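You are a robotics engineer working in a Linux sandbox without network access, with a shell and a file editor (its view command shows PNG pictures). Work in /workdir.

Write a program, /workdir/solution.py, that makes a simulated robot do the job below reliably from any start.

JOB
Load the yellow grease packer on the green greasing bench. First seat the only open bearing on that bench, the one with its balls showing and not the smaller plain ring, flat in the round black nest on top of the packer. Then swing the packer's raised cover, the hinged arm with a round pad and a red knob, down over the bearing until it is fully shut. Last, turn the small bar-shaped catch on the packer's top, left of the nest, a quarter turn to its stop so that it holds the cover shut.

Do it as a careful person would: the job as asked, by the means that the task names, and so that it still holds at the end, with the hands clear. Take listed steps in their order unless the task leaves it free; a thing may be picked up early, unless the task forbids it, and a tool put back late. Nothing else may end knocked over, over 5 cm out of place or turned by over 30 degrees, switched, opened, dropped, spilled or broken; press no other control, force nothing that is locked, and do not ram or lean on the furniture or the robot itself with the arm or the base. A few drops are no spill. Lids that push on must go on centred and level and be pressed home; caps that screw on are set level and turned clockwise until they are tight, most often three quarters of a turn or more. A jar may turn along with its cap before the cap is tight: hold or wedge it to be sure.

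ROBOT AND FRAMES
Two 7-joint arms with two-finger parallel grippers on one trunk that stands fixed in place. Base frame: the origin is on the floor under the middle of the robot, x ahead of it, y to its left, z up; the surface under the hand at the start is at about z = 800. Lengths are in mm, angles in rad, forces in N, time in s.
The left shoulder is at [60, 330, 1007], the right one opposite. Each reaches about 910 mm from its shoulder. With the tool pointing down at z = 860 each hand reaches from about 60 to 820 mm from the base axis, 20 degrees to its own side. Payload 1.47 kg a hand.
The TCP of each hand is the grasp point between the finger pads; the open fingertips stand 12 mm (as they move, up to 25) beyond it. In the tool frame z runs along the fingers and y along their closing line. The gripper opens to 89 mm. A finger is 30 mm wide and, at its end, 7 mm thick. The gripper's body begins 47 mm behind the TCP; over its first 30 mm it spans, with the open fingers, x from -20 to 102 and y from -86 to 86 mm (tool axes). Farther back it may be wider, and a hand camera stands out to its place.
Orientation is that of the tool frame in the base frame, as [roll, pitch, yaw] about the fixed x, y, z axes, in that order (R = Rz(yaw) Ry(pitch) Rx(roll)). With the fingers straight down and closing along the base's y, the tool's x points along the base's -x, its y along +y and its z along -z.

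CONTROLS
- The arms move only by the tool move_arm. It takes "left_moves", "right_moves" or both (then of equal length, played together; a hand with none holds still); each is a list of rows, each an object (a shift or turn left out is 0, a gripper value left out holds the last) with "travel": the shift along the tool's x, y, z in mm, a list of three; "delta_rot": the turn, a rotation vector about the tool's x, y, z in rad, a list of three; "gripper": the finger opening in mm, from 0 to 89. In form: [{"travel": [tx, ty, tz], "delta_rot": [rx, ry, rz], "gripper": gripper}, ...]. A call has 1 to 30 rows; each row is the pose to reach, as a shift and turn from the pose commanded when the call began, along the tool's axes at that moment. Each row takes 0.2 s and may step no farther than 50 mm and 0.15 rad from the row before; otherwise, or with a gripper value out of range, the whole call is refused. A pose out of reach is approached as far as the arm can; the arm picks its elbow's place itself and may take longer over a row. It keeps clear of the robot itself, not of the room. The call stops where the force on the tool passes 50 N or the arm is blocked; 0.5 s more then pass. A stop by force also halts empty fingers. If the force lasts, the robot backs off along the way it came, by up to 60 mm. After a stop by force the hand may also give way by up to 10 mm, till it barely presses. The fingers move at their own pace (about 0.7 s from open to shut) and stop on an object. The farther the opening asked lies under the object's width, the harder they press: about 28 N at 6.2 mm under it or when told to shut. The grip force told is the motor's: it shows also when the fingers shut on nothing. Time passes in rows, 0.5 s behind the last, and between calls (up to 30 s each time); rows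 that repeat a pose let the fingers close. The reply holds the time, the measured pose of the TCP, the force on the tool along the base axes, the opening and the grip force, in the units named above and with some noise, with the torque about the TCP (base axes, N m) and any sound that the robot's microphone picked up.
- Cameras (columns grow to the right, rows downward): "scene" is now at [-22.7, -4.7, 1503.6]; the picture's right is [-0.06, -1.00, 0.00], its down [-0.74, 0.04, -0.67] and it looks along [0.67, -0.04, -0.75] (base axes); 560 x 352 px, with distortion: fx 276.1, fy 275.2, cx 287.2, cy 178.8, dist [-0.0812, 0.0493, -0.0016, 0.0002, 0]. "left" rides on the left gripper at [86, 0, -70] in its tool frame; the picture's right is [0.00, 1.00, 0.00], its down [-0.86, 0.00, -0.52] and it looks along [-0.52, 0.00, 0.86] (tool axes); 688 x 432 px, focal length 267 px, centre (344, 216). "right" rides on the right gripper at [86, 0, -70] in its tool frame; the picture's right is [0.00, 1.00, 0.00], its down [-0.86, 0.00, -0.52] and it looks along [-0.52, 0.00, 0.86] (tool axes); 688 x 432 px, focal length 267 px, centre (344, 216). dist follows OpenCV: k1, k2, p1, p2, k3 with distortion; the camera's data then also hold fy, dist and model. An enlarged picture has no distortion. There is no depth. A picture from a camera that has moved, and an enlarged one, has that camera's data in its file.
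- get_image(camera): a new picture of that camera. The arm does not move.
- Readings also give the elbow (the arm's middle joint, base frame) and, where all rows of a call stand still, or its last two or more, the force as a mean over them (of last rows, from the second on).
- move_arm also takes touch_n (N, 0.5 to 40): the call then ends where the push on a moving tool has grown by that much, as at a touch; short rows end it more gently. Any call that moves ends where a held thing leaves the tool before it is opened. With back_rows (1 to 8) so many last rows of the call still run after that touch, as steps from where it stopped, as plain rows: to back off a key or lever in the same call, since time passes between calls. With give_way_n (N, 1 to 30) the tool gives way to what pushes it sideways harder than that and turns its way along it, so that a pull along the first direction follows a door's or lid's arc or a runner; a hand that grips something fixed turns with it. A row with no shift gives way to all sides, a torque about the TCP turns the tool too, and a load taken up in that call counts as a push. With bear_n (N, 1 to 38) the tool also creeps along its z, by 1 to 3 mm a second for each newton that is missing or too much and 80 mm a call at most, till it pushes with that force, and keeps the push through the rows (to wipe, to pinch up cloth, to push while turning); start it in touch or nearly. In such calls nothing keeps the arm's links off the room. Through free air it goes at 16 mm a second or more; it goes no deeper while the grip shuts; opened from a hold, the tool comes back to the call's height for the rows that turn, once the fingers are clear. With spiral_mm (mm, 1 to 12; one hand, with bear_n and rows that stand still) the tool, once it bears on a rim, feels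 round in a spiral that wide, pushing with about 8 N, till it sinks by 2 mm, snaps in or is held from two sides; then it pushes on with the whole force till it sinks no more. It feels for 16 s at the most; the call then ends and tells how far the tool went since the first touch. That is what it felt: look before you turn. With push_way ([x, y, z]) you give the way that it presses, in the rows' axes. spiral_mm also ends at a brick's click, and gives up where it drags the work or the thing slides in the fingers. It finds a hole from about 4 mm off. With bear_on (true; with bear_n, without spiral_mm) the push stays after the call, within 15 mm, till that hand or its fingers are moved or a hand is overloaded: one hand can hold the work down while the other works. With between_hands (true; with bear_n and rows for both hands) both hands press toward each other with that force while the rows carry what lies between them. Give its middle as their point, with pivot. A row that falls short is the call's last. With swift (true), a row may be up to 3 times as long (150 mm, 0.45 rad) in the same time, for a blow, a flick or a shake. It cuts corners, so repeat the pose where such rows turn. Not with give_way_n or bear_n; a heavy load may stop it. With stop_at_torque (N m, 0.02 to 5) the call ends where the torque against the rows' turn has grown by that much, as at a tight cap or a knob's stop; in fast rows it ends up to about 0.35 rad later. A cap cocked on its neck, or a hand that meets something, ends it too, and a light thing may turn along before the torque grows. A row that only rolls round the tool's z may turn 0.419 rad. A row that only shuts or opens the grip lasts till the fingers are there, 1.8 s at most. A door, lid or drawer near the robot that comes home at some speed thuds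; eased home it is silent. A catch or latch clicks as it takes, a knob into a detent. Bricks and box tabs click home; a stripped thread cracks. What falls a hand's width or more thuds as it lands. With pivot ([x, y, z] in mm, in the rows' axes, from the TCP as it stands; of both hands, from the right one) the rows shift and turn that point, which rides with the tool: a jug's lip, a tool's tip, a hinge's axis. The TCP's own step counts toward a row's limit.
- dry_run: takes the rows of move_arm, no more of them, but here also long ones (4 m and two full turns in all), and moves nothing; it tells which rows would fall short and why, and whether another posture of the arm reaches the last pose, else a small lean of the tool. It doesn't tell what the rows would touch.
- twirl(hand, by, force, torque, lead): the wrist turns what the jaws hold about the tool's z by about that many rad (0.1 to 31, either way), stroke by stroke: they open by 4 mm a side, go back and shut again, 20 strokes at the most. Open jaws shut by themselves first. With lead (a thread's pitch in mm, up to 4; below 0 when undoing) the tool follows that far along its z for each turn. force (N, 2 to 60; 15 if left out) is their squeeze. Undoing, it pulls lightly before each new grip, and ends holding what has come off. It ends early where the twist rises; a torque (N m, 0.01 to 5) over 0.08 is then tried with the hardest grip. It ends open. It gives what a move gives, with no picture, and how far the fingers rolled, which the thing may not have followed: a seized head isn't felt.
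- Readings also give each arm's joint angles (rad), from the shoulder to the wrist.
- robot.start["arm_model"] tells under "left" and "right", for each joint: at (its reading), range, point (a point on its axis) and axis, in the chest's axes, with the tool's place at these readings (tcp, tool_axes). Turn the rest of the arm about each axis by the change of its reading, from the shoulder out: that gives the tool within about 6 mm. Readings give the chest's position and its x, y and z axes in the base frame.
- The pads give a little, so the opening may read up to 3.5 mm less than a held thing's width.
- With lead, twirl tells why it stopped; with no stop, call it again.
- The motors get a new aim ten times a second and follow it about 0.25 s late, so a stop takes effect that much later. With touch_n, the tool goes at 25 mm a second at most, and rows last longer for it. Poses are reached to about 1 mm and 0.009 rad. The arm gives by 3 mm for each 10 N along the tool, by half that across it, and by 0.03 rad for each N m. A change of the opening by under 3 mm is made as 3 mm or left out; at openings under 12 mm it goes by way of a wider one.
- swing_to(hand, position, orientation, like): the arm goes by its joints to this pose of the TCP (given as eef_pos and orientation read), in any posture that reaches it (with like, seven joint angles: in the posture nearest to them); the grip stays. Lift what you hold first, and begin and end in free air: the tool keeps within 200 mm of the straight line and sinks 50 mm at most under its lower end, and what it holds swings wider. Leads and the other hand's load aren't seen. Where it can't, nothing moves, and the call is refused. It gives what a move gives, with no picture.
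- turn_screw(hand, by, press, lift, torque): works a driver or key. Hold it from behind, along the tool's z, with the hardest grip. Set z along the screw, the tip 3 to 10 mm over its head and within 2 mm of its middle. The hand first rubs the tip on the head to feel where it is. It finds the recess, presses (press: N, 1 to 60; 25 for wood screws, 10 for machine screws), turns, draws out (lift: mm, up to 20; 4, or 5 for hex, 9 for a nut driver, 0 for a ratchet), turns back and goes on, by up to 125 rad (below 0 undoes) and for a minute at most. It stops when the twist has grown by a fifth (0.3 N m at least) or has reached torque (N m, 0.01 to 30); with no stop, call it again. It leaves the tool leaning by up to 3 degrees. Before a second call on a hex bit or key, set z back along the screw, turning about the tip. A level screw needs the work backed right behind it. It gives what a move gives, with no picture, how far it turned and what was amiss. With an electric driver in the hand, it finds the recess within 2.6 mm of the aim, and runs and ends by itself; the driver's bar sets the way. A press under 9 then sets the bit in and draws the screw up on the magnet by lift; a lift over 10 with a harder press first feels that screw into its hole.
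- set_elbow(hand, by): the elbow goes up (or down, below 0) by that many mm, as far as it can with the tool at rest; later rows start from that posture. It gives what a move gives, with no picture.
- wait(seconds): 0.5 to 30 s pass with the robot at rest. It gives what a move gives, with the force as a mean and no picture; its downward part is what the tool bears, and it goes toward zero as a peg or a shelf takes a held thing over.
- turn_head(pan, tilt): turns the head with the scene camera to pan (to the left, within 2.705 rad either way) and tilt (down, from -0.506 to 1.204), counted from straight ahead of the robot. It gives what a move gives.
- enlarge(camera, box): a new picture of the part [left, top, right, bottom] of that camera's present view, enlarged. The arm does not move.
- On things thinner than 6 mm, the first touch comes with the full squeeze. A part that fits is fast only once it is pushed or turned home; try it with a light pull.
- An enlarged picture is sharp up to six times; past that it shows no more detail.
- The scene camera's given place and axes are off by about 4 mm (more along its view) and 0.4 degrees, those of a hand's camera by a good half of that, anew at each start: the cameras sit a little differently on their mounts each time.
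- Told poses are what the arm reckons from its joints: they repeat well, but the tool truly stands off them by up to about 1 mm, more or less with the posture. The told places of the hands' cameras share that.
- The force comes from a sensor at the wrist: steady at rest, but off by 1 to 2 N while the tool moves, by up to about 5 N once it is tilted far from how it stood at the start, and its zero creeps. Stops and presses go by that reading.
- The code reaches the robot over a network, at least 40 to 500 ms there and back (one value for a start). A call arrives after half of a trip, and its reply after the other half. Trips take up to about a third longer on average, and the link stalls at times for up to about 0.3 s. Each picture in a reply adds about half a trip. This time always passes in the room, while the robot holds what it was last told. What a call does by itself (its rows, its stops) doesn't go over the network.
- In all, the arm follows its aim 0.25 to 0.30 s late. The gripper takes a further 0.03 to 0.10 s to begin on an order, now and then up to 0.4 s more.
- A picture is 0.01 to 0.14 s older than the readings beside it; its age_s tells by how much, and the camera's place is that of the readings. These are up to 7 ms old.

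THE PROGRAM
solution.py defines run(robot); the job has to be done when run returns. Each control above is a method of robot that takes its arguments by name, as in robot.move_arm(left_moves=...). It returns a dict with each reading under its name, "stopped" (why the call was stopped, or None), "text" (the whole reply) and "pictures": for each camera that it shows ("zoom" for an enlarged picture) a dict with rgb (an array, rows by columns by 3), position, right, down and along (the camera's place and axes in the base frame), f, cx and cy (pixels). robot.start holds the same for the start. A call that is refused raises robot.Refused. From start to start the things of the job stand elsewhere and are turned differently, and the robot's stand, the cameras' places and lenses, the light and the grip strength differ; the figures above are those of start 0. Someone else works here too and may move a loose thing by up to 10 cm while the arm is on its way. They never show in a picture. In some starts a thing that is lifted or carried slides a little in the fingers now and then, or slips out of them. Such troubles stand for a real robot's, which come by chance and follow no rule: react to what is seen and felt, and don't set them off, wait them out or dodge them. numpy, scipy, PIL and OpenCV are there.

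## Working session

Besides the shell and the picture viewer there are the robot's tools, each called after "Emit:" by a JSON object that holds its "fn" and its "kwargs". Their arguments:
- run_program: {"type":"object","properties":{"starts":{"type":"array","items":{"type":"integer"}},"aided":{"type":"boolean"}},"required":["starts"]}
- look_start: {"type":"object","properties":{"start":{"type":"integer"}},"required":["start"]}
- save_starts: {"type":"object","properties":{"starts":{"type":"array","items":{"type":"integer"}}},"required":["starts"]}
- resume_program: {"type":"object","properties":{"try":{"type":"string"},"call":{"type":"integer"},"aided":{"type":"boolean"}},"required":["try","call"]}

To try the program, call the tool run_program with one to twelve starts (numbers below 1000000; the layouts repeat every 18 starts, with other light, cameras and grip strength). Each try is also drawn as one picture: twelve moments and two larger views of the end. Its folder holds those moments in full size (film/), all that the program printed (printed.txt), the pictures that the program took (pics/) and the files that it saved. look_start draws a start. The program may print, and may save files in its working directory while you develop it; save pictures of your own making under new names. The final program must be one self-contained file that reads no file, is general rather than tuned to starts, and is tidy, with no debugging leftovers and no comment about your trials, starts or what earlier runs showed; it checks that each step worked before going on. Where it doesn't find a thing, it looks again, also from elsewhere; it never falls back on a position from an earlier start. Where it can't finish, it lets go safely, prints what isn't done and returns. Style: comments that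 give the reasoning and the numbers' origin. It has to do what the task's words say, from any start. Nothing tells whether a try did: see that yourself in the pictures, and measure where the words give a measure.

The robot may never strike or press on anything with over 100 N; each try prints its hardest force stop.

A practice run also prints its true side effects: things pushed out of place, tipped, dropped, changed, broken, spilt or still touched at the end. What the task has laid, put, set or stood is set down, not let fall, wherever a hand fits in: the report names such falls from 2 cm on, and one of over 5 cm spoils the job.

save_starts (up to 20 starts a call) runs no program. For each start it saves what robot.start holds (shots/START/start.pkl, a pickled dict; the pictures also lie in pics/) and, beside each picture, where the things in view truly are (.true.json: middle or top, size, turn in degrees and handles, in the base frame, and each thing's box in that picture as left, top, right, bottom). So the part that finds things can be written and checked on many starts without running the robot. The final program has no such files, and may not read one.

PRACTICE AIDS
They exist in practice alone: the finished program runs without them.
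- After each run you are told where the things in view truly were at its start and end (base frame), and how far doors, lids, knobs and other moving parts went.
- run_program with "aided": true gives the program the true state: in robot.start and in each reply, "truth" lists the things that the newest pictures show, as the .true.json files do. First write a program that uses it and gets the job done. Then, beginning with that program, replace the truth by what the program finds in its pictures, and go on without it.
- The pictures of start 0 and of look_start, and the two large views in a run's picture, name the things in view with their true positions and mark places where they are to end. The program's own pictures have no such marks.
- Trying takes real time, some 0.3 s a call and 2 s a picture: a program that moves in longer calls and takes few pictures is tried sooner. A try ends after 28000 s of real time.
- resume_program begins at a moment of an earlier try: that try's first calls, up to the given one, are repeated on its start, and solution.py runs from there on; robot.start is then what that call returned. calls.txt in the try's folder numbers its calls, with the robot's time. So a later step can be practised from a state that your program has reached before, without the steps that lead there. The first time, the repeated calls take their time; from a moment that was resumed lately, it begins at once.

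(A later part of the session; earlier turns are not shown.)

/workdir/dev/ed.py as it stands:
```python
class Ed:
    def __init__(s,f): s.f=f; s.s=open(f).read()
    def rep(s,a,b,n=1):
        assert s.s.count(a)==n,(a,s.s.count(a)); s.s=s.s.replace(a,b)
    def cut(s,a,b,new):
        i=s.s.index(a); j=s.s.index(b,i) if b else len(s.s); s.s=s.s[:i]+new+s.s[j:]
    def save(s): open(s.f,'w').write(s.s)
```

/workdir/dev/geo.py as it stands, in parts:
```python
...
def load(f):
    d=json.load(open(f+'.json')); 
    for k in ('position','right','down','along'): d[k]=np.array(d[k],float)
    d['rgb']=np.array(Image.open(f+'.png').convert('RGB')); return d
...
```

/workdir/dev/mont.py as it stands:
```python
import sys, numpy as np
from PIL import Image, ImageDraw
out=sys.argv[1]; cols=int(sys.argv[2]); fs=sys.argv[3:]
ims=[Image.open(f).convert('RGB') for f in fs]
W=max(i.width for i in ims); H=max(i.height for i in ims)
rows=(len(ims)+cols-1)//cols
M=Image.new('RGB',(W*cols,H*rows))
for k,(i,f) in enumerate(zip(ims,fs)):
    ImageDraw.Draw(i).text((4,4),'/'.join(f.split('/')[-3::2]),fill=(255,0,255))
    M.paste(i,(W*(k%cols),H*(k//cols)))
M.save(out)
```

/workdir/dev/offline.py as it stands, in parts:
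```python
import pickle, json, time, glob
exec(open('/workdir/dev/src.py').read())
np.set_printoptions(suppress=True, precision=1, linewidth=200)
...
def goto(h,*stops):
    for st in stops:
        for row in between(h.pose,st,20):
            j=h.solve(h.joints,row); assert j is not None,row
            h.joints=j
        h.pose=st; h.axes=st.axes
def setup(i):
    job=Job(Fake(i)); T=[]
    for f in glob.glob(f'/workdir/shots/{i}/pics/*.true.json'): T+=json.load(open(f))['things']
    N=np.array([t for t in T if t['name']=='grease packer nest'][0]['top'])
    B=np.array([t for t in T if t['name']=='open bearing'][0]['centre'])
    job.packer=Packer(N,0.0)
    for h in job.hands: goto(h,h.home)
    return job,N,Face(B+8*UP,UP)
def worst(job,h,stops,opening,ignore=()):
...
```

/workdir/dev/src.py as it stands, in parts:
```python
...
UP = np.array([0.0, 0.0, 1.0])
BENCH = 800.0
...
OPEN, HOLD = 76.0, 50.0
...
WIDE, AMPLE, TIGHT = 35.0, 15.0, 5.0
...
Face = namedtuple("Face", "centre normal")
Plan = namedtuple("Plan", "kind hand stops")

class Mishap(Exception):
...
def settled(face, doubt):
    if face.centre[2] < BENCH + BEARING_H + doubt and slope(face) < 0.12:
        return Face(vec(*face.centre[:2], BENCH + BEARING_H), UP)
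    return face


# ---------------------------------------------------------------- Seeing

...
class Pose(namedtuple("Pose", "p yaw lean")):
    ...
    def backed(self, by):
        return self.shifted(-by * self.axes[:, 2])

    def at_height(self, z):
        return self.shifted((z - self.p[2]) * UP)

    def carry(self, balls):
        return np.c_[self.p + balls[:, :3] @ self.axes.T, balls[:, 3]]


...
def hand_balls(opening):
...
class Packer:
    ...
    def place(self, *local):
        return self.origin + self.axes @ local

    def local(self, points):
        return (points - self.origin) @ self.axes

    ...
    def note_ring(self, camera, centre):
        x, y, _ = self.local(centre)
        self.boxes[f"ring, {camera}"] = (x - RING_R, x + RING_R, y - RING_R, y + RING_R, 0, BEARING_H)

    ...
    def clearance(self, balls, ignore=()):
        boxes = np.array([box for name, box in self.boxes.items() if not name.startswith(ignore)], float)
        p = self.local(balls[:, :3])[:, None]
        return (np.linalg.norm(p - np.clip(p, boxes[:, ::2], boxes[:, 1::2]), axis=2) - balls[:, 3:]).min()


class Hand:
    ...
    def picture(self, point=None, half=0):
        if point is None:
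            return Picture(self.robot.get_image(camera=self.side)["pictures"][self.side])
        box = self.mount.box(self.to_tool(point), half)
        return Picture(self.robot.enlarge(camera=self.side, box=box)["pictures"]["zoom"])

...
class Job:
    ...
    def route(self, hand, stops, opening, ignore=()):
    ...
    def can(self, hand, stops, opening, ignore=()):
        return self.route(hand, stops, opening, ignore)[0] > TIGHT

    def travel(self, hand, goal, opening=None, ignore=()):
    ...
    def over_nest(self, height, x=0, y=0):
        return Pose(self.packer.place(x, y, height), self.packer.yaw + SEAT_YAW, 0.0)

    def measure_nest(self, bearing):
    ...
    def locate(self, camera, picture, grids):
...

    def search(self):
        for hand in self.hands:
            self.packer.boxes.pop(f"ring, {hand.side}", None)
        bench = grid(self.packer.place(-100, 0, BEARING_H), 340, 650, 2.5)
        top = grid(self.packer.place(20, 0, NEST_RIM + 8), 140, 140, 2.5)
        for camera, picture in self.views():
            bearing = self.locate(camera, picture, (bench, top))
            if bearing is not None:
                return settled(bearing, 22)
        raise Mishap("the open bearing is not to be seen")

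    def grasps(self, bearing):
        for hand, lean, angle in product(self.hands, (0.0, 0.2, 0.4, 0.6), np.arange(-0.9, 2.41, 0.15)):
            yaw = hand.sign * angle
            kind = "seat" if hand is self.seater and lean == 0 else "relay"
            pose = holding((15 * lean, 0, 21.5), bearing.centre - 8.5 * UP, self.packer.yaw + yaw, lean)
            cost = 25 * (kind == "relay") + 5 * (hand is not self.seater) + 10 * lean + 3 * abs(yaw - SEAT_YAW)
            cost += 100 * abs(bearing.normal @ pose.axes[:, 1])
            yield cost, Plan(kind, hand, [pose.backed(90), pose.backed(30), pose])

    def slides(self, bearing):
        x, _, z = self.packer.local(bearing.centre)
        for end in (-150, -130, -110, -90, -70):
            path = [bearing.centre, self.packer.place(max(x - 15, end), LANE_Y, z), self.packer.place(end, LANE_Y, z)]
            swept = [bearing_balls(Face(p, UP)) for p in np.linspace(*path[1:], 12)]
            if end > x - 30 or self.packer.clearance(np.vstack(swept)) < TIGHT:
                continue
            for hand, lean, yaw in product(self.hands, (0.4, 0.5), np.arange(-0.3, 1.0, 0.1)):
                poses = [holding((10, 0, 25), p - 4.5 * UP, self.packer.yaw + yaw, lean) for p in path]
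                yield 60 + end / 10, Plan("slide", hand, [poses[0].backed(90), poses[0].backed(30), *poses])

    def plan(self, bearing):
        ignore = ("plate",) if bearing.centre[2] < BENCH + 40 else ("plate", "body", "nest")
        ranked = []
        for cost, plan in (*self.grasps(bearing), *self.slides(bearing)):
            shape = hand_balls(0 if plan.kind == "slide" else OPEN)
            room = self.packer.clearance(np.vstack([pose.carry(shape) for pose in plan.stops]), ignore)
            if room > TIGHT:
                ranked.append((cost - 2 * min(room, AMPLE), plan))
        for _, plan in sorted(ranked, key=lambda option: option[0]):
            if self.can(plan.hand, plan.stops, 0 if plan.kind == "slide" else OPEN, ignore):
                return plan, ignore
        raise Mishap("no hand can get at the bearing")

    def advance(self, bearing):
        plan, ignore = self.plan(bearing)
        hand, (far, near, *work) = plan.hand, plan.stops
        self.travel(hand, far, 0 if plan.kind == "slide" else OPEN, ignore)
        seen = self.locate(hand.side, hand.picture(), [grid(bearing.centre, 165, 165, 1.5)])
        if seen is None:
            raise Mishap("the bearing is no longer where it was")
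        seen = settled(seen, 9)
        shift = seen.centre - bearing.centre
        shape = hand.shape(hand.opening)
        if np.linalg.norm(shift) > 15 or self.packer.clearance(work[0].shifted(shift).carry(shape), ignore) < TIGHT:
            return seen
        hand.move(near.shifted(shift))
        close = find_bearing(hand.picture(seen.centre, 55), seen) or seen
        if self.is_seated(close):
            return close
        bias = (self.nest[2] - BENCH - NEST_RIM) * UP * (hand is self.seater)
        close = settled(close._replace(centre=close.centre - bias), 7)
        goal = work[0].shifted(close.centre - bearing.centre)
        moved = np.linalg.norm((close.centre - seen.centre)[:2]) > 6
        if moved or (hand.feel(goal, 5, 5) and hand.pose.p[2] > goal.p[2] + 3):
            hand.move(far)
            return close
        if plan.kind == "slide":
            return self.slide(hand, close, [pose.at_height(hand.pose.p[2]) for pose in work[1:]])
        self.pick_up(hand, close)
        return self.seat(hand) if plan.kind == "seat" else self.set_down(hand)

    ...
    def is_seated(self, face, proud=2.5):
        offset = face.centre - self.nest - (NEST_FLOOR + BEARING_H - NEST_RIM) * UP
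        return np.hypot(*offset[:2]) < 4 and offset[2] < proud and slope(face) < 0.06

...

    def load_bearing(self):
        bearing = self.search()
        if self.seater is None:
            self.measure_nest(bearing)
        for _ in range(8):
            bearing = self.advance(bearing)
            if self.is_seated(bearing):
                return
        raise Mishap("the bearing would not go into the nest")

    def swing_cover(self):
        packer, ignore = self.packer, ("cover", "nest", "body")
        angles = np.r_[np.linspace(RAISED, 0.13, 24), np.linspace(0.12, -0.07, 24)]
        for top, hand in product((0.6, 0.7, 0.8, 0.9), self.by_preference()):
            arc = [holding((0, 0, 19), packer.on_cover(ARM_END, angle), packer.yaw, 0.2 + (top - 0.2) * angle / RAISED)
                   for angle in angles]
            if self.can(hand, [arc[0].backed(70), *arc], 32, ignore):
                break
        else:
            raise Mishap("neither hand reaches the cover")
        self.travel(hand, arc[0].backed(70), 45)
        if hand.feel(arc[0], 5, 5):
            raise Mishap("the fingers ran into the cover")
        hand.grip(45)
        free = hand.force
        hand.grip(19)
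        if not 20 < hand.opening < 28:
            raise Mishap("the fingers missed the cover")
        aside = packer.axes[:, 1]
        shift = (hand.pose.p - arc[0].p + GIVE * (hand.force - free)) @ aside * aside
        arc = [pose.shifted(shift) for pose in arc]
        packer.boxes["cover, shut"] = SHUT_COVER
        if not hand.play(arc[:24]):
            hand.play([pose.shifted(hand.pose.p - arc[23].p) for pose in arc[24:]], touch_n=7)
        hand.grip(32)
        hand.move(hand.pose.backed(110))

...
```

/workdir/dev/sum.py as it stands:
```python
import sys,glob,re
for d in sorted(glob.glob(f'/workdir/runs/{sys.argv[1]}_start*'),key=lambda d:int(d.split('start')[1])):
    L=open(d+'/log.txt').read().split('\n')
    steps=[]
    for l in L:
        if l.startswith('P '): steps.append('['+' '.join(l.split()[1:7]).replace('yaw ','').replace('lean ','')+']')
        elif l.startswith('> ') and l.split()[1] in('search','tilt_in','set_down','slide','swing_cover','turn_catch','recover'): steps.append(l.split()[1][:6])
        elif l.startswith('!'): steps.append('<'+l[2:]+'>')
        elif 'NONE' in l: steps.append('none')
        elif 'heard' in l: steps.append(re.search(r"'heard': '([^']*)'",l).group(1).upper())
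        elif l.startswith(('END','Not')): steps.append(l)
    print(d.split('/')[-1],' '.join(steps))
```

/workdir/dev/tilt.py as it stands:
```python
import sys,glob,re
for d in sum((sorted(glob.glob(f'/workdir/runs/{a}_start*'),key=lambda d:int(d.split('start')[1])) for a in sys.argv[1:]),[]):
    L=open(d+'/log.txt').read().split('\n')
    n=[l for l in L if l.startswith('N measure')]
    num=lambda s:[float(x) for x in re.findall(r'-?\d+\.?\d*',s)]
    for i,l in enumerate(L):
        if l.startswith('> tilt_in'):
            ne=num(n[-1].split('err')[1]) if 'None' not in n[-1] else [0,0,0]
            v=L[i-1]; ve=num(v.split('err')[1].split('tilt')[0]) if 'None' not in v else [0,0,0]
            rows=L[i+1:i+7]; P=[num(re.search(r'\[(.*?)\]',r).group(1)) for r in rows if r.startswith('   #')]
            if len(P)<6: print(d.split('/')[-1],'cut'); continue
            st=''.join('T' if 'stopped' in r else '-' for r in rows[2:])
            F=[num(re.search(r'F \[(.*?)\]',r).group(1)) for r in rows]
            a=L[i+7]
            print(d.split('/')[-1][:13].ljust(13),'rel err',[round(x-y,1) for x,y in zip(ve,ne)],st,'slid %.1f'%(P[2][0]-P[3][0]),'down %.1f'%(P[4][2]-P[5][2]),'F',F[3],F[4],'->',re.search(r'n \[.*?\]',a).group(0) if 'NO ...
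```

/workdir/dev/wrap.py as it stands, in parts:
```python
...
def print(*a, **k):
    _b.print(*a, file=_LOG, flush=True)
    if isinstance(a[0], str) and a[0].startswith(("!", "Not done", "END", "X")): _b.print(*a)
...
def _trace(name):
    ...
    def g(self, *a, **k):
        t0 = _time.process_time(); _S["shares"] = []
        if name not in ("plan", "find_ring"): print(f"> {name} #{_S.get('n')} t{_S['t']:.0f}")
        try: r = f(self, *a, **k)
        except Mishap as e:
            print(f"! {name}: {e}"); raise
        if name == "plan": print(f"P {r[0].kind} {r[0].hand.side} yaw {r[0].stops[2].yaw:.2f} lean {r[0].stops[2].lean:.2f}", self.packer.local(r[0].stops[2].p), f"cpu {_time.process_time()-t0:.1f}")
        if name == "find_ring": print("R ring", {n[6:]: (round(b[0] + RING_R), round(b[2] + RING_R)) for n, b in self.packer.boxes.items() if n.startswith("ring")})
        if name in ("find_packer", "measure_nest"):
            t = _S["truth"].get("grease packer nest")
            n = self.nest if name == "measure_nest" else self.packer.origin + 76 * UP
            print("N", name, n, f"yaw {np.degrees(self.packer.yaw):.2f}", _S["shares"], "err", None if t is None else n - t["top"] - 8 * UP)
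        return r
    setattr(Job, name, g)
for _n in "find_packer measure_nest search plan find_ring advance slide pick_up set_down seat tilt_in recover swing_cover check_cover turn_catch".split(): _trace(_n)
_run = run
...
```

```bash
cd /workdir && cat > /tmp/t7.py <<'EOF'
exec(open('/workdir/dev/offline.py').read())
from multiprocessing import Pool
def f(a):
    x,y=a
    job,N,B=setup(7); job.seater=job.left; job.packer.note_ring('scene',job.packer.place(-154,165,16))
    goto(job.left, job.over_nest(195,-50,-25), job.over_nest(135))
    b=Face(job.packer.place(x,y,16),UP)
    try:
        p,ig=job.plan(b); return p.kind[:2]+p.hand.side[0]+'%2d'%job.route(p.hand,p.stops,0 if p.kind=='slide' else OPEN,ig)[0]
    except Mishap: return ' --  '
xs=range(15,100,10); ys=range(138,194,6)
with Pool(8) as P: R=P.map(f,[(x,y) for x in xs for y in ys])
print('   ',*['%5d'%y for y in ys])
for i,x in enumerate(xs): print('%3d'%x,*R[i*len(ys):(i+1)*len(ys)])
job,N,B=setup(7); job.seater=job.left
b=Face(job.packer.place(55,175.6,16),UP)
for c,p in list(job.slides(b))[:52]:
    if p.hand is job.left and 0: continue
    print(p.hand.side, round(p.stops[2].yaw,1), p.stops[2].lean, worst(job,p.hand,[p.stops[0].at_height(1100),*p.stops],0,('plate',)))
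EOF
nproc; time python3 /tmp/t7.py 2>&1 | cut -c1-170
```

```text
2
      138   144   150   156   162   168   174   180   186   192
 15 slr16 slr16 slr16 slr17 slr18 slr15 slr11 slr 8 slr 5  --  
 25 slr16 slr16 slr16 slr17 slr18 slr12 slr10 slr 5  --    --  
 35 slr16 slr16 slr16 slr17 slr15 slr12 slr 9  --    --    --  
 45 slr16 slr16 slr16 slr17 slr17 slr11 slr 7  --    --    --  
 55 slr16 slr16 slr16 slr17 slr14 slr11 slr 6  --    --    --  
 65 slr16 slr16 slr16 slr17 slr14 slr11 slr 6  --    --    --  
 75 slr16 slr16 slr16 slr17 slr14 slr11 slr 6  --    --    --  
 85 slr16 slr16 slr16 slr17 slr14 slr11 slr 6  --    --    --  
 95 slr16 slr19 slr23 slr17 slr12 slr11 slr 5  --    --    --  
left -0.3 0.4 ('noik', Pose(p=array([521.5, 125.2, 838.4]), yaw=np.float64(-0.3), lean=np.float64(0.4)), [2.74, -0.29, -2.39, 2.33, -0.79, 0.27, -2.42])
left -0.2 0.4 ('noik', Pose(p=array([597.5, 125.1, 838.4]), yaw=np.float64(-0.19999999999999998), lean=np.float64(0.4)), [0.42, 0.38, -0.07, 2.1, -0.14, 0.27, -2.85])
left -0.1 0.4 ('noik', Pose(p=array([578.5, 125.1, 838.4]), yaw=np.float64(-0.09999999999999998), lean=np.float64(0.4)), [0.78, 0.36, -0.4, 2.17, 0.05, 0.26, -2.85])
left 0.0 0.4 ('noik', Pose(p=array([559.5, 125. , 838.4]), yaw=np.float64(5.551115123125783e-17), lean=np.float64(0.4)), [0.94, 0.34, -0.54, 2.22, -0.0, 0.26, -2.68])
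left 0.1 0.4 (np.float64(-47.9), 'freezer', 'arm', 8, array([669., 151., 838.]))
left 0.2 0.4 (np.float64(-50.0), 'freezer', 'arm', 8, array([669., 150., 838.]))
left 0.3 0.4 (np.float64(-50.0), 'freezer', 'arm', 8, array([658., 147., 866.]))
left 0.4 0.4 (np.float64(-47.4), 'freezer', 'arm', 8, array([670., 150., 838.]))
left 0.5 0.4 (np.float64(-39.6), 'freezer', 'arm', 8, array([670., 150., 838.]))
left 0.6 0.4 (np.float64(-36.0), 'freezer', 'arm', 10, array([670., 150., 838.]))
left 0.7 0.4 (np.float64(-33.1), 'freezer', 'arm', 10, array([670., 150., 838.]))
left 0.8 0.4 (np.float64(-27.1), 'freezer', 'arm', 10, array([670., 150., 838.]))
left 0.9 0.4 (np.float64(-21.0), 'catch post', 'hand', 0, array([655., 125., 838.]))
left -0.3 0.5 ('noik', Pose(p=array([594.9, 125.9, 838.2]), yaw=np.float64(-0.3), lean=np.float64(0.5)), [2.81, -0.47, -2.5, 2.11, -1.03, 0.25, -2.3])
left -0.2 0.5 ('noik', Pose(p=array([643.4, 156. , 882.1]), yaw=np.float64(-0.19999999999999998), lean=np.float64(0.5)), [0.49, 0.26, -0.2, 2.14, -0.02, 0.25, -3.01])
left -0.1 0.5 ('noik', Pose(p=array([643. , 153.3, 882.1]), yaw=np.float64(-0.09999999999999998), lean=np.float64(0.5)), [0.79, 0.29, -0.49, 2.13, 0.05, 0.27, -2.93])
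left 0.0 0.5 ('noik', Pose(p=array([652.4, 150.6, 864.6]), yaw=np.float64(5.551115123125783e-17), lean=np.float64(0.5)), [0.74, 0.35, -0.44, 2.09, -0.09, 0.26, -2.69])
left 0.1 0.5 ('noik', Pose(p=array([666.8, 150.3, 838.2]), yaw=np.float64(0.10000000000000003), lean=np.float64(0.5)), [0.68, 0.46, -0.38, 2.01, -0.2, 0.25, -2.49])
left 0.2 0.5 ('noik', Pose(p=array([575.9, 124.4, 838.2]), yaw=np.float64(0.2), lean=np.float64(0.5)), [0.89, 0.37, -0.51, 2.17, -0.46, 0.26, -2.07])
left 0.3 0.5 (np.float64(-50.0), 'freezer', 'arm', 8, array([667., 150., 838.]))
left 0.4 0.5 (np.float64(-43.4), 'freezer', 'arm', 8, array([667., 149., 838.]))
left 0.5 0.5 (np.float64(-32.1), 'freezer', 'arm', 8, array([667., 149., 838.]))
left 0.6 0.5 (np.float64(-25.9), 'freezer', 'arm', 10, array([667., 149., 838.]))
left 0.7 0.5 (np.float64(-20.2), 'freezer', 'arm', 10, array([668., 149., 838.]))
left 0.8 0.5 (np.float64(-17.1), 'body', 'hand', 0, array([660., 135., 838.]))
left 0.9 0.5 (np.float64(-21.0), 'catch wing', 'hand', 0, array([647., 122., 900.]))
right -0.3 0.4 ('noik', Pose(p=array([ 583.7,   78.1, 1111.4]), yaw=np.float64(-0.3857142857142857), lean=np.float64(0.34285714285714286)), [0.98, 0.59, -0.4, 0.91, -0.07
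right -0.2 0.4 ('noik', Pose(p=array([ 593.4,   91.6, 1109.1]), yaw=np.float64(-0.28), lean=np.float64(0.3542857142857143)), [0.98, 0.63, -0.41, 0.86, -0.04, 1.49, -2.18]
right -0.1 0.4 ('noik', Pose(p=array([ 603.4,  104.9, 1106.9]), yaw=np.float64(-0.1685714285714286), lean=np.float64(0.3657142857142857)), [0.96, 0.68, -0.42, 0.81, -0.0,
right 0.0 0.4 ('noik', Pose(p=array([ 603.2,  101.7, 1106.9]), yaw=np.float64(-0.07714285714285707), lean=np.float64(0.3657142857142857)), [0.99, 0.62, -0.45, 0.91, 0.01,
right 0.1 0.4 ('noik', Pose(p=array([ 613.2,  113.7, 1104.7]), yaw=np.float64(0.04117647058823526), lean=np.float64(0.3764705882352941)), [0.98, 0.66, -0.46, 0.87, 0.06, 
right 0.2 0.4 ('noik', Pose(p=array([ 624.4,  127. , 1102.4]), yaw=np.float64(0.16764705882352937), lean=np.float64(0.38823529411764707)), [0.95, 0.71, -0.46, 0.8, 0.12, 
right 0.3 0.4 ('noik', Pose(p=array([ 625.3,  123.6, 1102.4]), yaw=np.float64(0.26470588235294124), lean=np.float64(0.38823529411764707)), [0.97, 0.67, -0.49, 0.88, 0.16,
right 0.4 0.4 ('noik', Pose(p=array([ 637.2,  136.7, 1100. ]), yaw=np.float64(0.4), lean=np.float64(0.4)), [0.92, 0.74, -0.48, 0.77, 0.23, 1.3, -2.9])
right 0.5 0.4 ('noik', Pose(p=array([ 638.8,  133.5, 1100. ]), yaw=np.float64(0.4999999999999999), lean=np.float64(0.4)), [0.91, 0.71, -0.45, 0.82, 0.24, 1.27, -3.01])
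right 0.6 0.4 ('noik', Pose(p=array([ 640.6,  130.5, 1100. ]), yaw=np.float64(0.6), lean=np.float64(0.4)), [0.68, 0.66, 0.0, 0.85, -0.05, 1.24, -3.01])
right 0.7 0.4 ('noik', Pose(p=array([ 642.8,  127.7, 1100. ]), yaw=np.float64(0.7000000000000001), lean=np.float64(0.4)), [0.44, 0.69, 0.45, 0.85, -0.33, 1.26, -3.01])
right 0.8 0.4 ('noik', Pose(p=array([ 645.2,  125.1, 1100. ]), yaw=np.float64(0.8000000000000002), lean=np.float64(0.4)), [0.25, 0.81, 0.92, 0.82, -0.67, 1.34, -3.01])
right 0.9 0.4 ('noik', Pose(p=array([ 625.7,   90.8, 1104.7]), yaw=np.float64(0.7941176470588237), lean=np.float64(0.3764705882352941)), [0.08, 0.64, 0.92, 1.08, -0.54, 1
right -0.3 0.5 ('noik', Pose(p=array([ 595.2,  114.2, 1106.9]), yaw=np.float64(-0.3514285714285714), lean=np.float64(0.45714285714285713)), [0.98, 0.7, -0.34, 0.77, -0.18
right -0.2 0.5 ('noik', Pose(p=array([ 604.3,  126.7, 1104.6]), yaw=np.float64(-0.24), lean=np.float64(0.4714285714285714)), [0.98, 0.71, -0.35, 0.77, -0.15, 1.43, -2.14]
right -0.1 0.5 ('noik', Pose(p=array([ 613.8,  138.8, 1102.3]), yaw=np.float64(-0.12285714285714289), lean=np.float64(0.4857142857142857)), [0.98, 0.73, -0.36, 0.77, -0.1
right 0.0 0.5 ('noik', Pose(p=array([ 623.6,  150.6, 1100. ]), yaw=np.float64(1.1102230246251565e-16), lean=np.float64(0.5)), [0.97, 0.74, -0.38, 0.78, -0.08, 1.3, -2.37]
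right 0.1 0.5 ('noik', Pose(p=array([ 623.9,  146. , 1100. ]), yaw=np.float64(0.09999999999999998), lean=np.float64(0.5)), [0.99, 0.66, -0.4, 0.92, -0.05, 1.21, -2.48])
right 0.2 0.5 (np.float64(-0.9), 'freezer', 'hand', 40, array([667., 150., 838.]))
right 0.3 0.5 (np.float64(3.4), 'freezer', 'hand', 40, array([667., 150., 838.]))
right 0.4 0.5 ('noik', Pose(p=array([500. , 123.8, 838.2]), yaw=np.float64(0.4000000000000001), lean=np.float64(0.5)), [1.31, 0.58, -0.52, 1.93, 0.16, 0.25, -2.77])
right 0.5 0.5 ('noik', Pose(p=array([538.2, 123.5, 838.2]), yaw=np.float64(0.5), lean=np.float64(0.5)), [1.03, 0.6, -0.3, 1.83, 0.07, 0.25, -2.88])
right 0.6 0.5 ('noik', Pose(p=array([557.4, 123.2, 838.2]), yaw=np.float64(0.6000000000000001), lean=np.float64(0.5)), [0.72, 0.62, -0.01, 1.77, -0.2, 0.26, -2.84])
right 0.7 0.5 ('noik', Pose(p=array([519.5, 122.9, 838.2]), yaw=np.float64(0.7), lean=np.float64(0.5)), [0.43, 0.57, 0.32, 1.87, -0.62, 0.26, -2.61])
right 0.8 0.5 ('noik', Pose(p=array([662.8, 143.1, 851.4]), yaw=np.float64(0.8), lean=np.float64(0.5)), [0.13, 0.99, 0.79, 1.3, -0.87, 0.65, -2.86])
right 0.9 0.5 ('noik', Pose(p=array([ 629.9,   98.1, 1102.4]), yaw=np.float64(0.8454545454545458), lean=np.float64(0.48484848484848486)), [-0.07, 0.63, 1.06, 1.24, -0.6, 
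real	1m21.292s
user	2m31.475s
sys	0m0.734s
```

```bash
cd /workdir && cat > /tmp/hb.py <<'EOF'
import json,glob,re,pickle,numpy as np
np.set_printoptions(suppress=True,precision=1)
num=lambda s:np.array([float(x) for x in re.findall(r'-?\d+\.?\d*',s)])
E=[]
for d in sorted(glob.glob('/workdir/runs/02[01246]_start*')):
    i=int(d.split('start')[1])%18; T=[]
    for f in glob.glob(f'/workdir/shots/{i}/pics/*.true.json'): T+=json.load(open(f))['things']
    N=np.array([t for t in T if t['name']=='grease packer nest'][0]['top']); B=np.array([t for t in T if t['name']=='open bearing' and t['centre'][1]>-850][0]['centre'])
    L=open(d+'/log.txt').read().split('\n')
    g=lambda p:num(re.search(r'\[(.*?)\]',[l for l in L if l.startswith(p) and 'NONE' not in l][0]).group(1))
    nh,nm,b=g('N find'),g('N measure'),g('V')
    eye=pickle.load(open(d+'/looks.pkl','rb'))[0][0]['eye']
    r=eye+(b-eye)*(816-eye[2])/(b[2]-eye[2])
    t=(B-N)[:2]
    e=np.r_[(b-nm)[:2]-t,(r-nm)[:2]-t,(b-nh)[:2]-t,(r-nh)[:2]-t]; E.append(e)
E=np.array(E); print(len(E)); print('as is, ray, as is+nest, ray+nest'); print('mean',E.mean(0)); print('rms',np.sqrt((E**2).mean(0))); print('max',np.abs(E).max(0))
EOF
python3 /tmp/hb.py
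```

```text
Traceback (most recent call last):
  File "/tmp/hb.py", line 12, in <module>
    eye=pickle.load(open(d+'/looks.pkl','rb'))[0][0]['eye']
                    ~~~~^^^^^^^^^^^^^^^^^^^^^
FileNotFoundError: [Errno 2] No such file or directory: '/workdir/runs/020_start0/looks.pkl'
```

```bash
cd /workdir && sed -i "s#    eye=pickle.*#    eye=np.array(pickle.load(open(f'/workdir/shots/{i}/start.pkl','rb'))['pictures']['scene']['position'])#" /tmp/hb.py && python3 /tmp/hb.py
```

```text
38
as is, ray, as is+nest, ray+nest
mean [ 4.4  0.6 -0.5  0.   9.1 -0.1  4.2 -0.7]
rms [ 6.7  4.8  4.7  4.5 10.3  3.   4.7  2.7]
max [16.  11.6 11.7 10.9 28.5  6.6  7.   6.9]
```

```bash
cd /workdir && cp dev/src.py dev/src_v2.py && python3 - <<'EOF'
import sys; sys.path.insert(0,'dev')
from ed import Ed
e=Ed('dev/src.py')
e.rep('Plan = namedtuple("Plan", "kind hand stops")','Plan = namedtuple("Plan", "kind hand opening stops")')
e.rep("    def search(self):","    def sightings(self):")
e.rep("""                return settled(bearing, 22)
        raise Mishap("the open bearing is not to be seen")
""","""                sight = bearing.centre - picture.eye
                centre, normal = settled(bearing, 22)
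                yield Face(picture.eye + sight * (centre - picture.eye)[2] / sight[2], normal)
""")
e.rep("Plan(kind, hand, [pose.backed(90)","Plan(kind, hand, OPEN, [pose.backed(90)")
e.rep('Plan("slide", hand, [poses[0]','Plan("slide", hand, 0, [poses[0]')
e.rep("np.arange(-0.3, 1.0, 0.1)","np.arange(-0.3, 1.0, 0.05)")
e.cut("    def plan(self, bearing):","        seen = self.locate(hand.side","""    def plan(self, bearing):
        ignore, ranked = beneath(bearing), []
        for cost, plan in (*self.grasps(bearing), *self.slides(bearing)):
            shape = hand_balls(plan.opening)
            room = self.packer.clearance(np.vstack([pose.carry(shape) for pose in plan.stops]), ignore)
            if room > TIGHT:
                ranked.append((cost - 2 * min(room, AMPLE), plan))
        ranked.sort(key=lambda option: option[0])
        return next((plan for _, plan in ranked if self.can(plan.hand, plan.stops, plan.opening, ignore)), None)

    def advance(self, bearing, plan):
        hand, (far, near, *work), ignore = plan.hand, plan.stops, beneath(bearing)
        self.travel(hand, far, plan.opening, ignore)
""")
e.rep("""# ---------------------------------------------------------------- Seeing""","""def beneath(face):
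    return ("plate",) if face.centre[2] < BENCH + 40 else ("plate", "body", "nest")


# ---------------------------------------------------------------- Seeing""")
e.cut("    def load_bearing(self):","    def swing_cover","""    def load_bearing(self):
        for bearing in self.sightings():
            if self.seater is None:
                self.measure_nest(bearing)
            for _ in range(8):
                plan = self.plan(bearing)
                if plan is None:
                    break
                bearing = self.advance(bearing, plan)
                if self.is_seated(bearing):
                    return
            else:
                raise Mishap("the bearing would not go into the nest")
        raise Mishap("the open bearing is not to be seen where a hand can get at it")

""")
e.save()
e=Ed('dev/wrap.py')
e.rep("""        if name == "plan": print(f"P {r[0].kind} {r[0].hand.side} yaw {r[0].stops[2].yaw:.2f} lean {r[0].stops[2].lean:.2f}", self.packer.local(r[0].stops[2].p), f"cpu {_time.process_time()-t0:.1f}")""",
"""        if name == "plan" and r is None: print("! no plan", self.packer.local(a[0].centre))
        elif name == "plan": print(f"P {r.kind} {r.hand.side} yaw {r.stops[2].yaw:.2f} lean {r.stops[2].lean:.2f}", self.packer.local(r.stops[2].p), f"cpu {_time.process_time()-t0:.1f}")""")
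e.rep("measure_nest search plan","measure_nest load_bearing plan")
e.save()
e=Ed('dev/sum.py'); e.rep("'search'","'load_bearing'"); e.save()
EOF
cat dev/src.py dev/wrap.py > solution.py; python3 -c "import ast;ast.parse(open('/workdir/solution.py').read())"
```

```text
(no output)
```

Emit:
{"fn": "run_program", "kwargs": {"starts": [61,79,97,115]}}

```text
start 61: the program ran to its end; ended at 166 s after 83 calls; force stops 0; side effects: none; picture: runs/027_start61/film.png
truly, at the start (base frame, mm): open bearing middle [660.0, 143.0, 808.0], turned 155.0 degrees; grease packer nest top [615.0, -25.0, 868.0], turned -90.0 degrees; grease packer clamp middle [741.0, -25.0, 1009.0], turned to 95.0 degrees (shut 0.0, open 95.0); grease packer catch middle [571.0, 28.0, 922.0], turned to 90.0 degrees (shut 0.0, open 90.0); shrink freezer power switch middle [510.0, 240.0, 1000.0], turned to 90.0 degrees (shut 0.0, open 90.0); grease pump lever middle [640.0, -200.0, 1024.0], turned to -0.0 degrees (shut 0.0, open 50.0)
truly, at the end (base frame, mm): open bearing middle [614.0, -25.0, 876.0], turned 132.0 degrees; grease packer nest top [615.0, -25.0, 868.0], turned -90.0 degrees; grease packer clamp middle [617.0, -25.0, 902.0], turned to 0.2 degrees (shut 0.0, open 95.0); grease packer catch middle [580.0, 19.0, 922.0], turned to 0.0 degrees (shut 0.0, open 90.0); shrink freezer door middle [528.0, 460.0, 990.0], turned to 0.0 degrees (shut 0.0, open 115.0); shrink freezer power switch middle [510.0, 240.0, 1000.0], turned to 90.0 degrees (shut 0.0, open 90.0); grease rag middle [360.0, -298.0, 801.0], its own corners [[270.0, -232.0, 801.0], [271.0, -233.0, 803.0], [466.0, -272.0, 802.0], [466.0, -269.0, 801.0]], 53% lying open; steel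 ball middle [670.0, -400.0, 1028.0], turned 90.0 degrees; steel ball middle [670.0, -400.0, 1014.0], turned 90.0 degrees; steel ball middle [670.0, -400.0, 1000.0], turned 90.0 degrees; steel ball middle [670.0, -400.0, 986.0], turned 90.0 degrees; ball dispenser plunger middle [629.0, -400.0, 918.0], slid to -0.0 (shut 0.0, open 23.0)
truly, parts that move: grease packer clamp turns from 0 (shut) to 95 (open) degrees: 95 at the start, 0.2 to 95 on the way, 0.2 at the end; grease packer catch turns from 0 (shut) to 90 (open) degrees: 90 at the start, -0 to 90 on the way, 0 at the end; shrink freezer power switch turns from 0 (shut) to 90 (open) degrees: 90 at the start, 90 to 90 on the way, 90 at the end; grease pump lever turns from 0 (shut) to 50 (open) degrees: -0 at the start, -0 to -0 on the way, -0 at the end; shrink freezer door turns from 0 (shut) to 115 (open) degrees: 0 at the start, 0 to 0 on the way, 0 at the end; ball dispenser plunger slides from 0 (shut) to 23 (open) mm: -0 at the start, -0 to -0 on the way, -0 at the end; inner ring turns from 0 (shut) to 360 (open) degrees: 0 at the start, 0 to 0 on the way, 0 at the end; ball dispenser reset button slides from 0 (shut) to 4 (open) mm: -0 at the start, -0 to -0 on the way, -0 at the end
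END t 165.7

start 79: the program ran to its end; ended at 187 s after 91 calls; force stops 0; side effects: none; picture: runs/027_start79/film.png
truly, at the start (base frame, mm): open bearing middle [660.0, 143.0, 808.0], turned 155.0 degrees; grease packer nest top [615.0, -25.0, 868.0], turned -90.0 degrees; grease packer clamp middle [741.0, -25.0, 1009.0], turned to 95.0 degrees (shut 0.0, open 95.0); grease packer catch middle [571.0, 28.0, 922.0], turned to 90.0 degrees (shut 0.0, open 90.0); shrink freezer power switch middle [510.0, 240.0, 1000.0], turned to 90.0 degrees (shut 0.0, open 90.0); grease pump lever middle [640.0, -200.0, 1024.0], turned to -0.0 degrees (shut 0.0, open 50.0); inner ring middle [461.0, 140.0, 808.0], turned 78.0 degrees; shrink freezer door middle [527.0, 460.0, 990.0], turned to 0.0 degrees (shut 0.0, open 115.0)
truly, at the end (base frame, mm): open bearing middle [615.0, -24.0, 876.0], turned 131.0 degrees; grease packer nest top [615.0, -25.0, 868.0], turned -90.0 degrees; grease packer clamp middle [617.0, -25.0, 902.0], turned to 0.2 degrees (shut 0.0, open 95.0); grease packer catch middle [580.0, 19.0, 922.0], turned to -0.0 degrees (shut 0.0, open 90.0); shrink freezer door middle [527.0, 460.0, 990.0], turned to 0.0 degrees (shut 0.0, open 115.0); shrink freezer power switch middle [510.0, 240.0, 1000.0], turned to 90.0 degrees (shut 0.0, open 90.0); grease rag middle [360.0, -298.0, 801.0], its own corners [[270.0, -232.0, 801.0], [271.0, -233.0, 803.0], [466.0, -272.0, 802.0], [466.0, -269.0, 801.0]], 53% lying open; steel ball middle [670.0, -400.0, 1028.0], turned 90.0 degrees; steel ball middle [670.0, -400.0, 1014.0], turned 90.0 degrees; steel ball middle [670.0, -400.0, 1000.0], turned 90.0 degrees; steel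 ball middle [670.0, -400.0, 986.0], turned 90.0 degrees; ball dispenser plunger middle [629.0, -400.0, 918.0], slid to -0.0 (shut 0.0, open 23.0)
truly, parts that move: grease packer clamp turns from 0 (shut) to 95 (open) degrees: 95 at the start, 0.2 to 95 on the way, 0.2 at the end; grease packer catch turns from 0 (shut) to 90 (open) degrees: 90 at the start, -0 to 90 on the way, -0 at the end; shrink freezer power switch turns from 0 (shut) to 90 (open) degrees: 90 at the start, 90 to 90 on the way, 90 at the end; grease pump lever turns from 0 (shut) to 50 (open) degrees: -0 at the start, -0 to -0 on the way, -0 at the end; shrink freezer door turns from 0 (shut) to 115 (open) degrees: 0 at the start, 0 to 0 on the way, 0 at the end; ball dispenser plunger slides from 0 (shut) to 23 (open) mm: -0 at the start, -0 to -0 on the way, -0 at the end; inner ring turns from 0 (shut) to 360 (open) degrees: 0 at the start, 0 to 0 on the way, 0 at the end; ball dispenser reset button slides from 0 (shut) to 4 (open) mm: -0 at the start, -0 to -0 on the way, -0 at the end
END t 187.1

start 97: the program ran to its end; ended at 157 s after 84 calls; force stops 0; side effects: none; picture: runs/027_start97/film.png
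truly, at the start (base frame, mm): open bearing middle [660.0, 143.0, 808.0], turned 155.0 degrees; grease packer nest top [615.0, -25.0, 868.0], turned -90.0 degrees; grease packer clamp middle [741.0, -25.0, 1009.0], turned to 95.0 degrees (shut 0.0, open 95.0); grease packer catch middle [571.0, 28.0, 922.0], turned to 90.0 degrees (shut 0.0, open 90.0); shrink freezer power switch middle [510.0, 240.0, 1000.0], turned to 90.0 degrees (shut 0.0, open 90.0); grease pump lever middle [640.0, -200.0, 1024.0], turned to -0.0 degrees (shut 0.0, open 50.0); inner ring middle [461.0, 140.0, 808.0], turned 78.0 degrees; shrink freezer door middle [528.0, 460.0, 990.0], turned to 0.0 degrees (shut 0.0, open 115.0)
truly, at the end (base frame, mm): open bearing middle [615.0, -25.0, 876.0], turned 131.0 degrees; grease packer nest top [615.0, -25.0, 868.0], turned -90.0 degrees; grease packer clamp middle [617.0, -25.0, 902.0], turned to 0.2 degrees (shut 0.0, open 95.0); grease packer catch middle [580.0, 19.0, 922.0], turned to -0.0 degrees (shut 0.0, open 90.0); shrink freezer door middle [528.0, 460.0, 990.0], turned to 0.0 degrees (shut 0.0, open 115.0); shrink freezer power switch middle [510.0, 240.0, 1000.0], turned to 90.0 degrees (shut 0.0, open 90.0); grease rag middle [360.0, -298.0, 801.0], its own corners [[270.0, -232.0, 801.0], [271.0, -233.0, 803.0], [466.0, -272.0, 802.0], [466.0, -269.0, 801.0]], 53% lying open; steel ball middle [670.0, -400.0, 1028.0], turned 90.0 degrees; steel ball middle [670.0, -400.0, 1014.0], turned 90.0 degrees; steel ball middle [670.0, -400.0, 1000.0], turned 90.0 degrees; steel ball middle [670.0, -400.0, 986.0], turned 90.0 degrees; ball dispenser plunger middle [629.0, -400.0, 918.0], slid to -0.0 (shut 0.0, open 23.0)
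truly, parts that move: grease packer clamp turns from 0 (shut) to 95 (open) degrees: 95 at the start, 0.2 to 95 on the way, 0.2 at the end; grease packer catch turns from 0 (shut) to 90 (open) degrees: 90 at the start, 0 to 90 on the way, -0 at the end; shrink freezer power switch turns from 0 (shut) to 90 (open) degrees: 90 at the start, 90 to 90 on the way, 90 at the end; grease pump lever turns from 0 (shut) to 50 (open) degrees: -0 at the start, -0 to -0 on the way, -0 at the end; shrink freezer door turns from 0 (shut) to 115 (open) degrees: 0 at the start, 0 to 0 on the way, 0 at the end; ball dispenser plunger slides from 0 (shut) to 23 (open) mm: -0 at the start, -0 to -0 on the way, -0 at the end; inner ring turns from 0 (shut) to 360 (open) degrees: 0 at the start, 0 to 0 on the way, 0 at the end; inner ring turns from 0 (shut) to 360 (open) degrees: -13.3 at the start, -13.3 to -13.3 on the way, -13.3 at the end
END t 156.9

start 115: the program ran to its end; ended at 161 s after 83 calls; force stops 0; side effects: none; picture: runs/027_start115/film.png
truly, at the start (base frame, mm): open bearing middle [660.0, 143.0, 808.0], turned 155.0 degrees; grease packer nest top [615.0, -25.0, 868.0], turned -90.0 degrees; grease packer clamp middle [741.0, -25.0, 1009.0], turned to 95.0 degrees (shut 0.0, open 95.0); grease packer catch middle [571.0, 28.0, 922.0], turned to 90.0 degrees (shut 0.0, open 90.0); shrink freezer power switch middle [510.0, 240.0, 1000.0], turned to 90.0 degrees (shut 0.0, open 90.0); grease pump lever middle [640.0, -200.0, 1024.0], turned to -0.0 degrees (shut 0.0, open 50.0); shrink freezer door middle [527.0, 460.0, 990.0], turned to 0.0 degrees (shut 0.0, open 115.0); steel ball middle [670.0, -400.0, 1028.0], turned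 90.0 degrees
truly, at the end (base frame, mm): open bearing middle [615.0, -24.0, 876.0], turned 95.0 degrees; grease packer nest top [615.0, -25.0, 868.0], turned -90.0 degrees; grease packer clamp middle [617.0, -25.0, 902.0], turned to 0.2 degrees (shut 0.0, open 95.0); grease packer catch middle [580.0, 19.0, 922.0], turned to -0.0 degrees (shut 0.0, open 90.0); shrink freezer door middle [527.0, 460.0, 990.0], turned to 0.0 degrees (shut 0.0, open 115.0); shrink freezer power switch middle [510.0, 240.0, 1000.0], turned to 90.0 degrees (shut 0.0, open 90.0); grease rag middle [360.0, -298.0, 801.0], its own corners [[270.0, -232.0, 801.0], [271.0, -233.0, 803.0], [466.0, -272.0, 802.0], [466.0, -269.0, 801.0]], 53% lying open; steel ball middle [670.0, -400.0, 1028.0], turned 90.0 degrees; steel ball middle [670.0, -400.0, 1014.0], turned 90.0 degrees; steel ball middle [670.0, -400.0, 1000.0], turned 90.0 degrees; steel ball middle [670.0, -400.0, 986.0], turned 90.0 degrees; ball dispenser plunger middle [629.0, -400.0, 918.0], slid to -0.0 (shut 0.0, open 23.0)
truly, parts that move: grease packer clamp turns from 0 (shut) to 95 (open) degrees: 95 at the start, 0.2 to 95 on the way, 0.2 at the end; grease packer catch turns from 0 (shut) to 90 (open) degrees: 90 at the start, -0 to 90 on the way, -0 at the end; shrink freezer power switch turns from 0 (shut) to 90 (open) degrees: 90 at the start, 90 to 90 on the way, 90 at the end; grease pump lever turns from 0 (shut) to 50 (open) degrees: -0 at the start, -0 to -0 on the way, -0 at the end; shrink freezer door turns from 0 (shut) to 115 (open) degrees: 0 at the start, 0 to 0 on the way, 0 at the end; ball dispenser plunger slides from 0 (shut) to 23 (open) mm: -0 at the start, -0 to -0 on the way, -0 at the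 end; inner ring turns from 0 (shut) to 360 (open) degrees: 0 at the start, 0 to 0 on the way, 0 at the end; inner ring turns from 0 (shut) to 360 (open) degrees: -3.2 at the start, -3.2 to -3.2 on the way, -3.2 at the end
END t 161.1
```

```bash
cd /workdir && python3 dev/sum.py 027 | cut -c1-260; python3 dev/tilt.py 027; grep -h "^R" runs/027*/log.txt | uniq; python3 dev/mont.py /tmp/m.png 2 runs/027_start79/film/0[2-5]*.png; grep -h "^V" runs/02[467]*/log.txt | grep -v NONE | awk '{ if (match($0,/\] d[0-9]+/)) { d=substr($0,RSTART+3,RLENGTH-3)+0; match($0,/\[[0-9., ]+\] d/); s=substr($0,RSTART+1,RLENGTH-4); n=split(s,a,", "); m=0; for(i=1;i<=n;i++) if(a[i]>m) m=a[i]; k=(d>600?"head":(d>160?"far":(d>132?"near":"inhand"))); print k, m } }' | sort -k1,1 -k2,2n | awk '{c[$1]++; if(c[$1]<=8) o[$1]=o[$1]" "$2} END{for(k in c) print k,c[k],o[k]}'; grep -h NONE runs/02[467]*/log.txt | cut -c1-150
```

```text
027_start61 load_b [slide right 0.40 0.50] slide [relay left 0.15 0.40] set_do [seat left -0.15 0.00] tilt_i swing_ turn_c CLICK END t 165.7
027_start79 load_b [slide right 0.20 0.40] [slide right 0.30 0.50] slide [relay left 0.15 0.40] set_do [seat left -0.15 0.00] tilt_i swing_ turn_c CLICK END t 187.1
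027_start97 load_b none [slide right 0.35 0.50] slide [relay left 0.15 0.40] set_do [seat left -0.15 0.00] tilt_i swing_ turn_c CLICK END t 156.9
027_start115 load_b [slide right 0.30 0.50] slide [relay right 0.75 0.00] set_do [seat left -0.15 0.00] tilt_i swing_ turn_c CLICK END t 161.1
027_start61   rel err [0, 0, 0] -T-T slid 1.4 down 4.6 F [1.6, 0.1, -1.4] [2.0, -0.2, -1.1] -> n [-0.043, 0.007]  None
027_start79   rel err [0, 0, 0] -T-T slid 1.4 down 3.2 F [0.7, 0.1, -1.6] [1.3, -0.5, -1.6] -> n [-0.036, 0.007]  None
027_start97   rel err [0, 0, 0] -T-T slid 2.0 down 4.2 F [1.7, -0.3, -1.5] [2.0, 0.2, -1.2] -> n [-0.022, 0.012]  None
027_start115  rel err [0, 0, 0] -T-T slid 1.3 down 4.9 F [1.3, -1.0, -1.8] [2.5, -1.1, -1.2] -> n [-0.018, 0.01]  None
R ring {'scene': (-147, 163)}
R ring {'scene': (-147, 163), 'right': (-157, 169)}
R ring {'scene': (-150, 160)}
R ring {'scene': (-150, 160), 'left': (-154, 165)}
R ring {'scene': (-150, 160), 'left': (-150, 165)}
R ring {'scene': (-150, 167)}
R ring {'scene': (-150, 167), 'left': (-154, 165)}
R ring {'scene': (-150, 167), 'left': (-156, 164)}
R ring {'scene': (-150, 160)}
R ring {'scene': (-150, 160), 'left': (-155, 165)}
near 63  0.74 0.76 0.76 0.81 0.81 0.81 0.82 0.83
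far 40  0.82 0.84 0.85 0.85 0.86 0.86 0.86 0.86
inhand 55  0.68 0.72 0.75 0.76 0.78 0.78 0.79 0.79
head 31  0.79 0.8 0.84 0.85 0.86 0.88 0.88 0.89
V #21 bearing NONE around [437.4 370.7 842.5] [0.52, 0.53, 0.47, 0.45, 0.46, 0.43, 0.41, 0.43, 0.38] truth None None
V #20 bearing NONE around [508.4 224.8 842.5] [0.6, 0.44, 0.62, 0.63, 0.49, 0.47, 0.41, 0.36, 0.41] truth None None
V #7 bearing NONE around [ 741.5 -473.8  816. ] [0.29, 0.28, 0.29, 0.26, 0.3, 0.31, 0.29, 0.36, 0.36] truth None None
```

View /tmp/m.png

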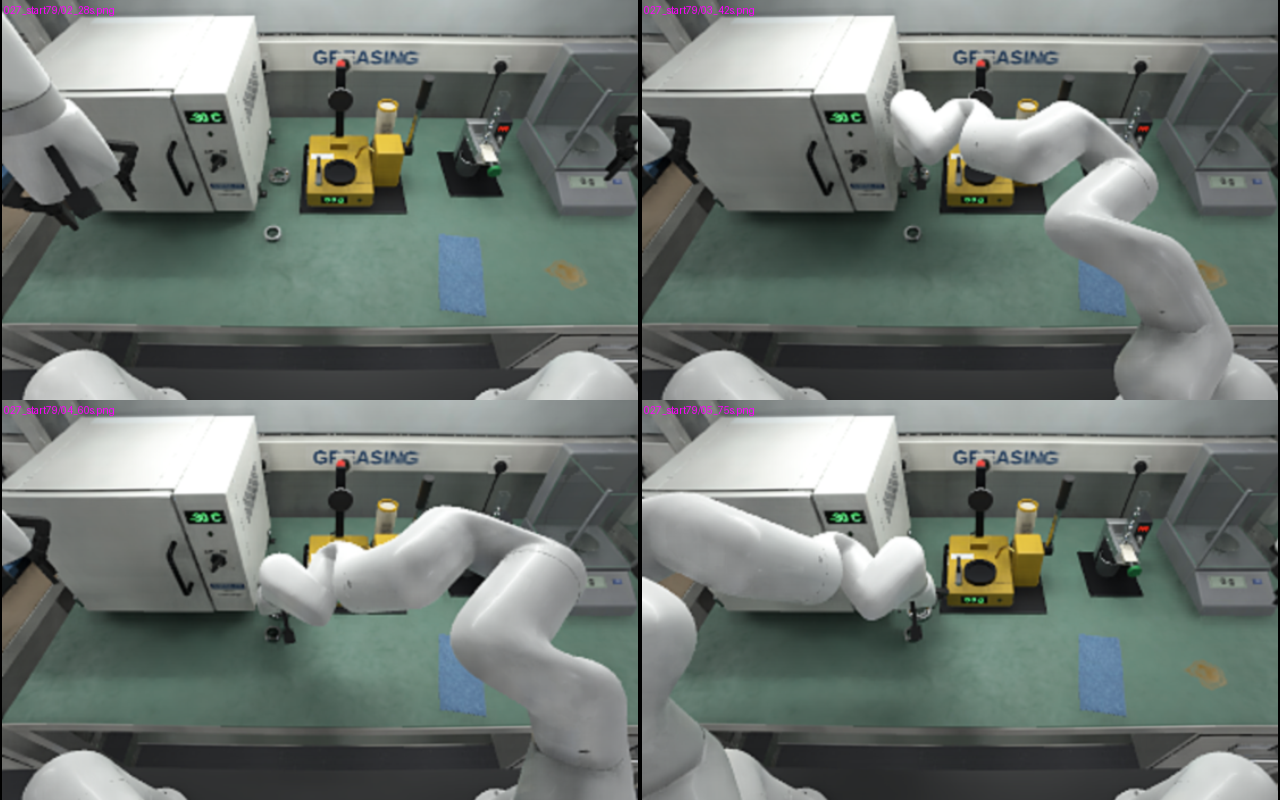

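```bash
cd /workdir && cat > /tmp/mv.py <<'EOF'
import json,glob,re,numpy as np
num=lambda s:np.array([float(x) for x in re.findall(r'-?\d+\.?\d*',s)])
for d in sorted(glob.glob('/workdir/runs/0[123]*_start*')):
    try: L=open(d+'/log.txt').read().split('\n')
    except: continue
    V=[]
    for l in L:
        if l.startswith(('> pick_up','> slide')): break
        if l.startswith('V') and 'NONE' not in l: V.append(num(re.search(r'\[(.*?)\]',l).group(1)))
    if len(V)>1 and max(np.linalg.norm((a-b)[:2]) for a,b in zip(V,V[1:]))>18: print(d,V)
EOF
python3 /tmp/mv.py; grep -l -i "someone\|moved by" runs/*/printed.txt runs/*/calls.txt 2>/dev/null | head
```

```text
(no output)
```

```bash
cd /workdir && cat > dev/exp_move.py <<'EOF'

_loc = Job.locate
_C = {"n": 0}
def _moved(self, camera, picture, grids):
    f = _loc(self, camera, picture, grids)
    if f is None: return f
    if _C["n"] == 0:
        key = min({(378, -21): 0, (363, -79): 1, (247, -178): 2, (313, -74): 3, (446, 18): 4}.items(), key=lambda kv: np.linalg.norm(f.centre[:2] - kv[0]))[1]
        _C["off"], _C["times"] = [((35, 0), 2), ((-18, -36), 2), ((70, 70), 1), ((-13, 3), 3), ((-60, -70), 2)][key]
        print("X case", key, _C)
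    _C["n"] += 1
    if _C["n"] <= _C["times"]: return f._replace(centre=f.centre + (*_C["off"], 0))
    return f
Job.locate = _moved
_fb2 = find_bearing
def find_bearing(picture, around):
    f = _fb2(picture, around)
    if _C.get("times") == 3 and _C["n"] == 2: _C["n"] = 9; return None
    return f
def _stop(self): pass
Job.shut_cover = Job.turn_catch = _stop
EOF
cat dev/src.py dev/wrap.py dev/exp_move.py > solution.py
```

```text
(no output)
```

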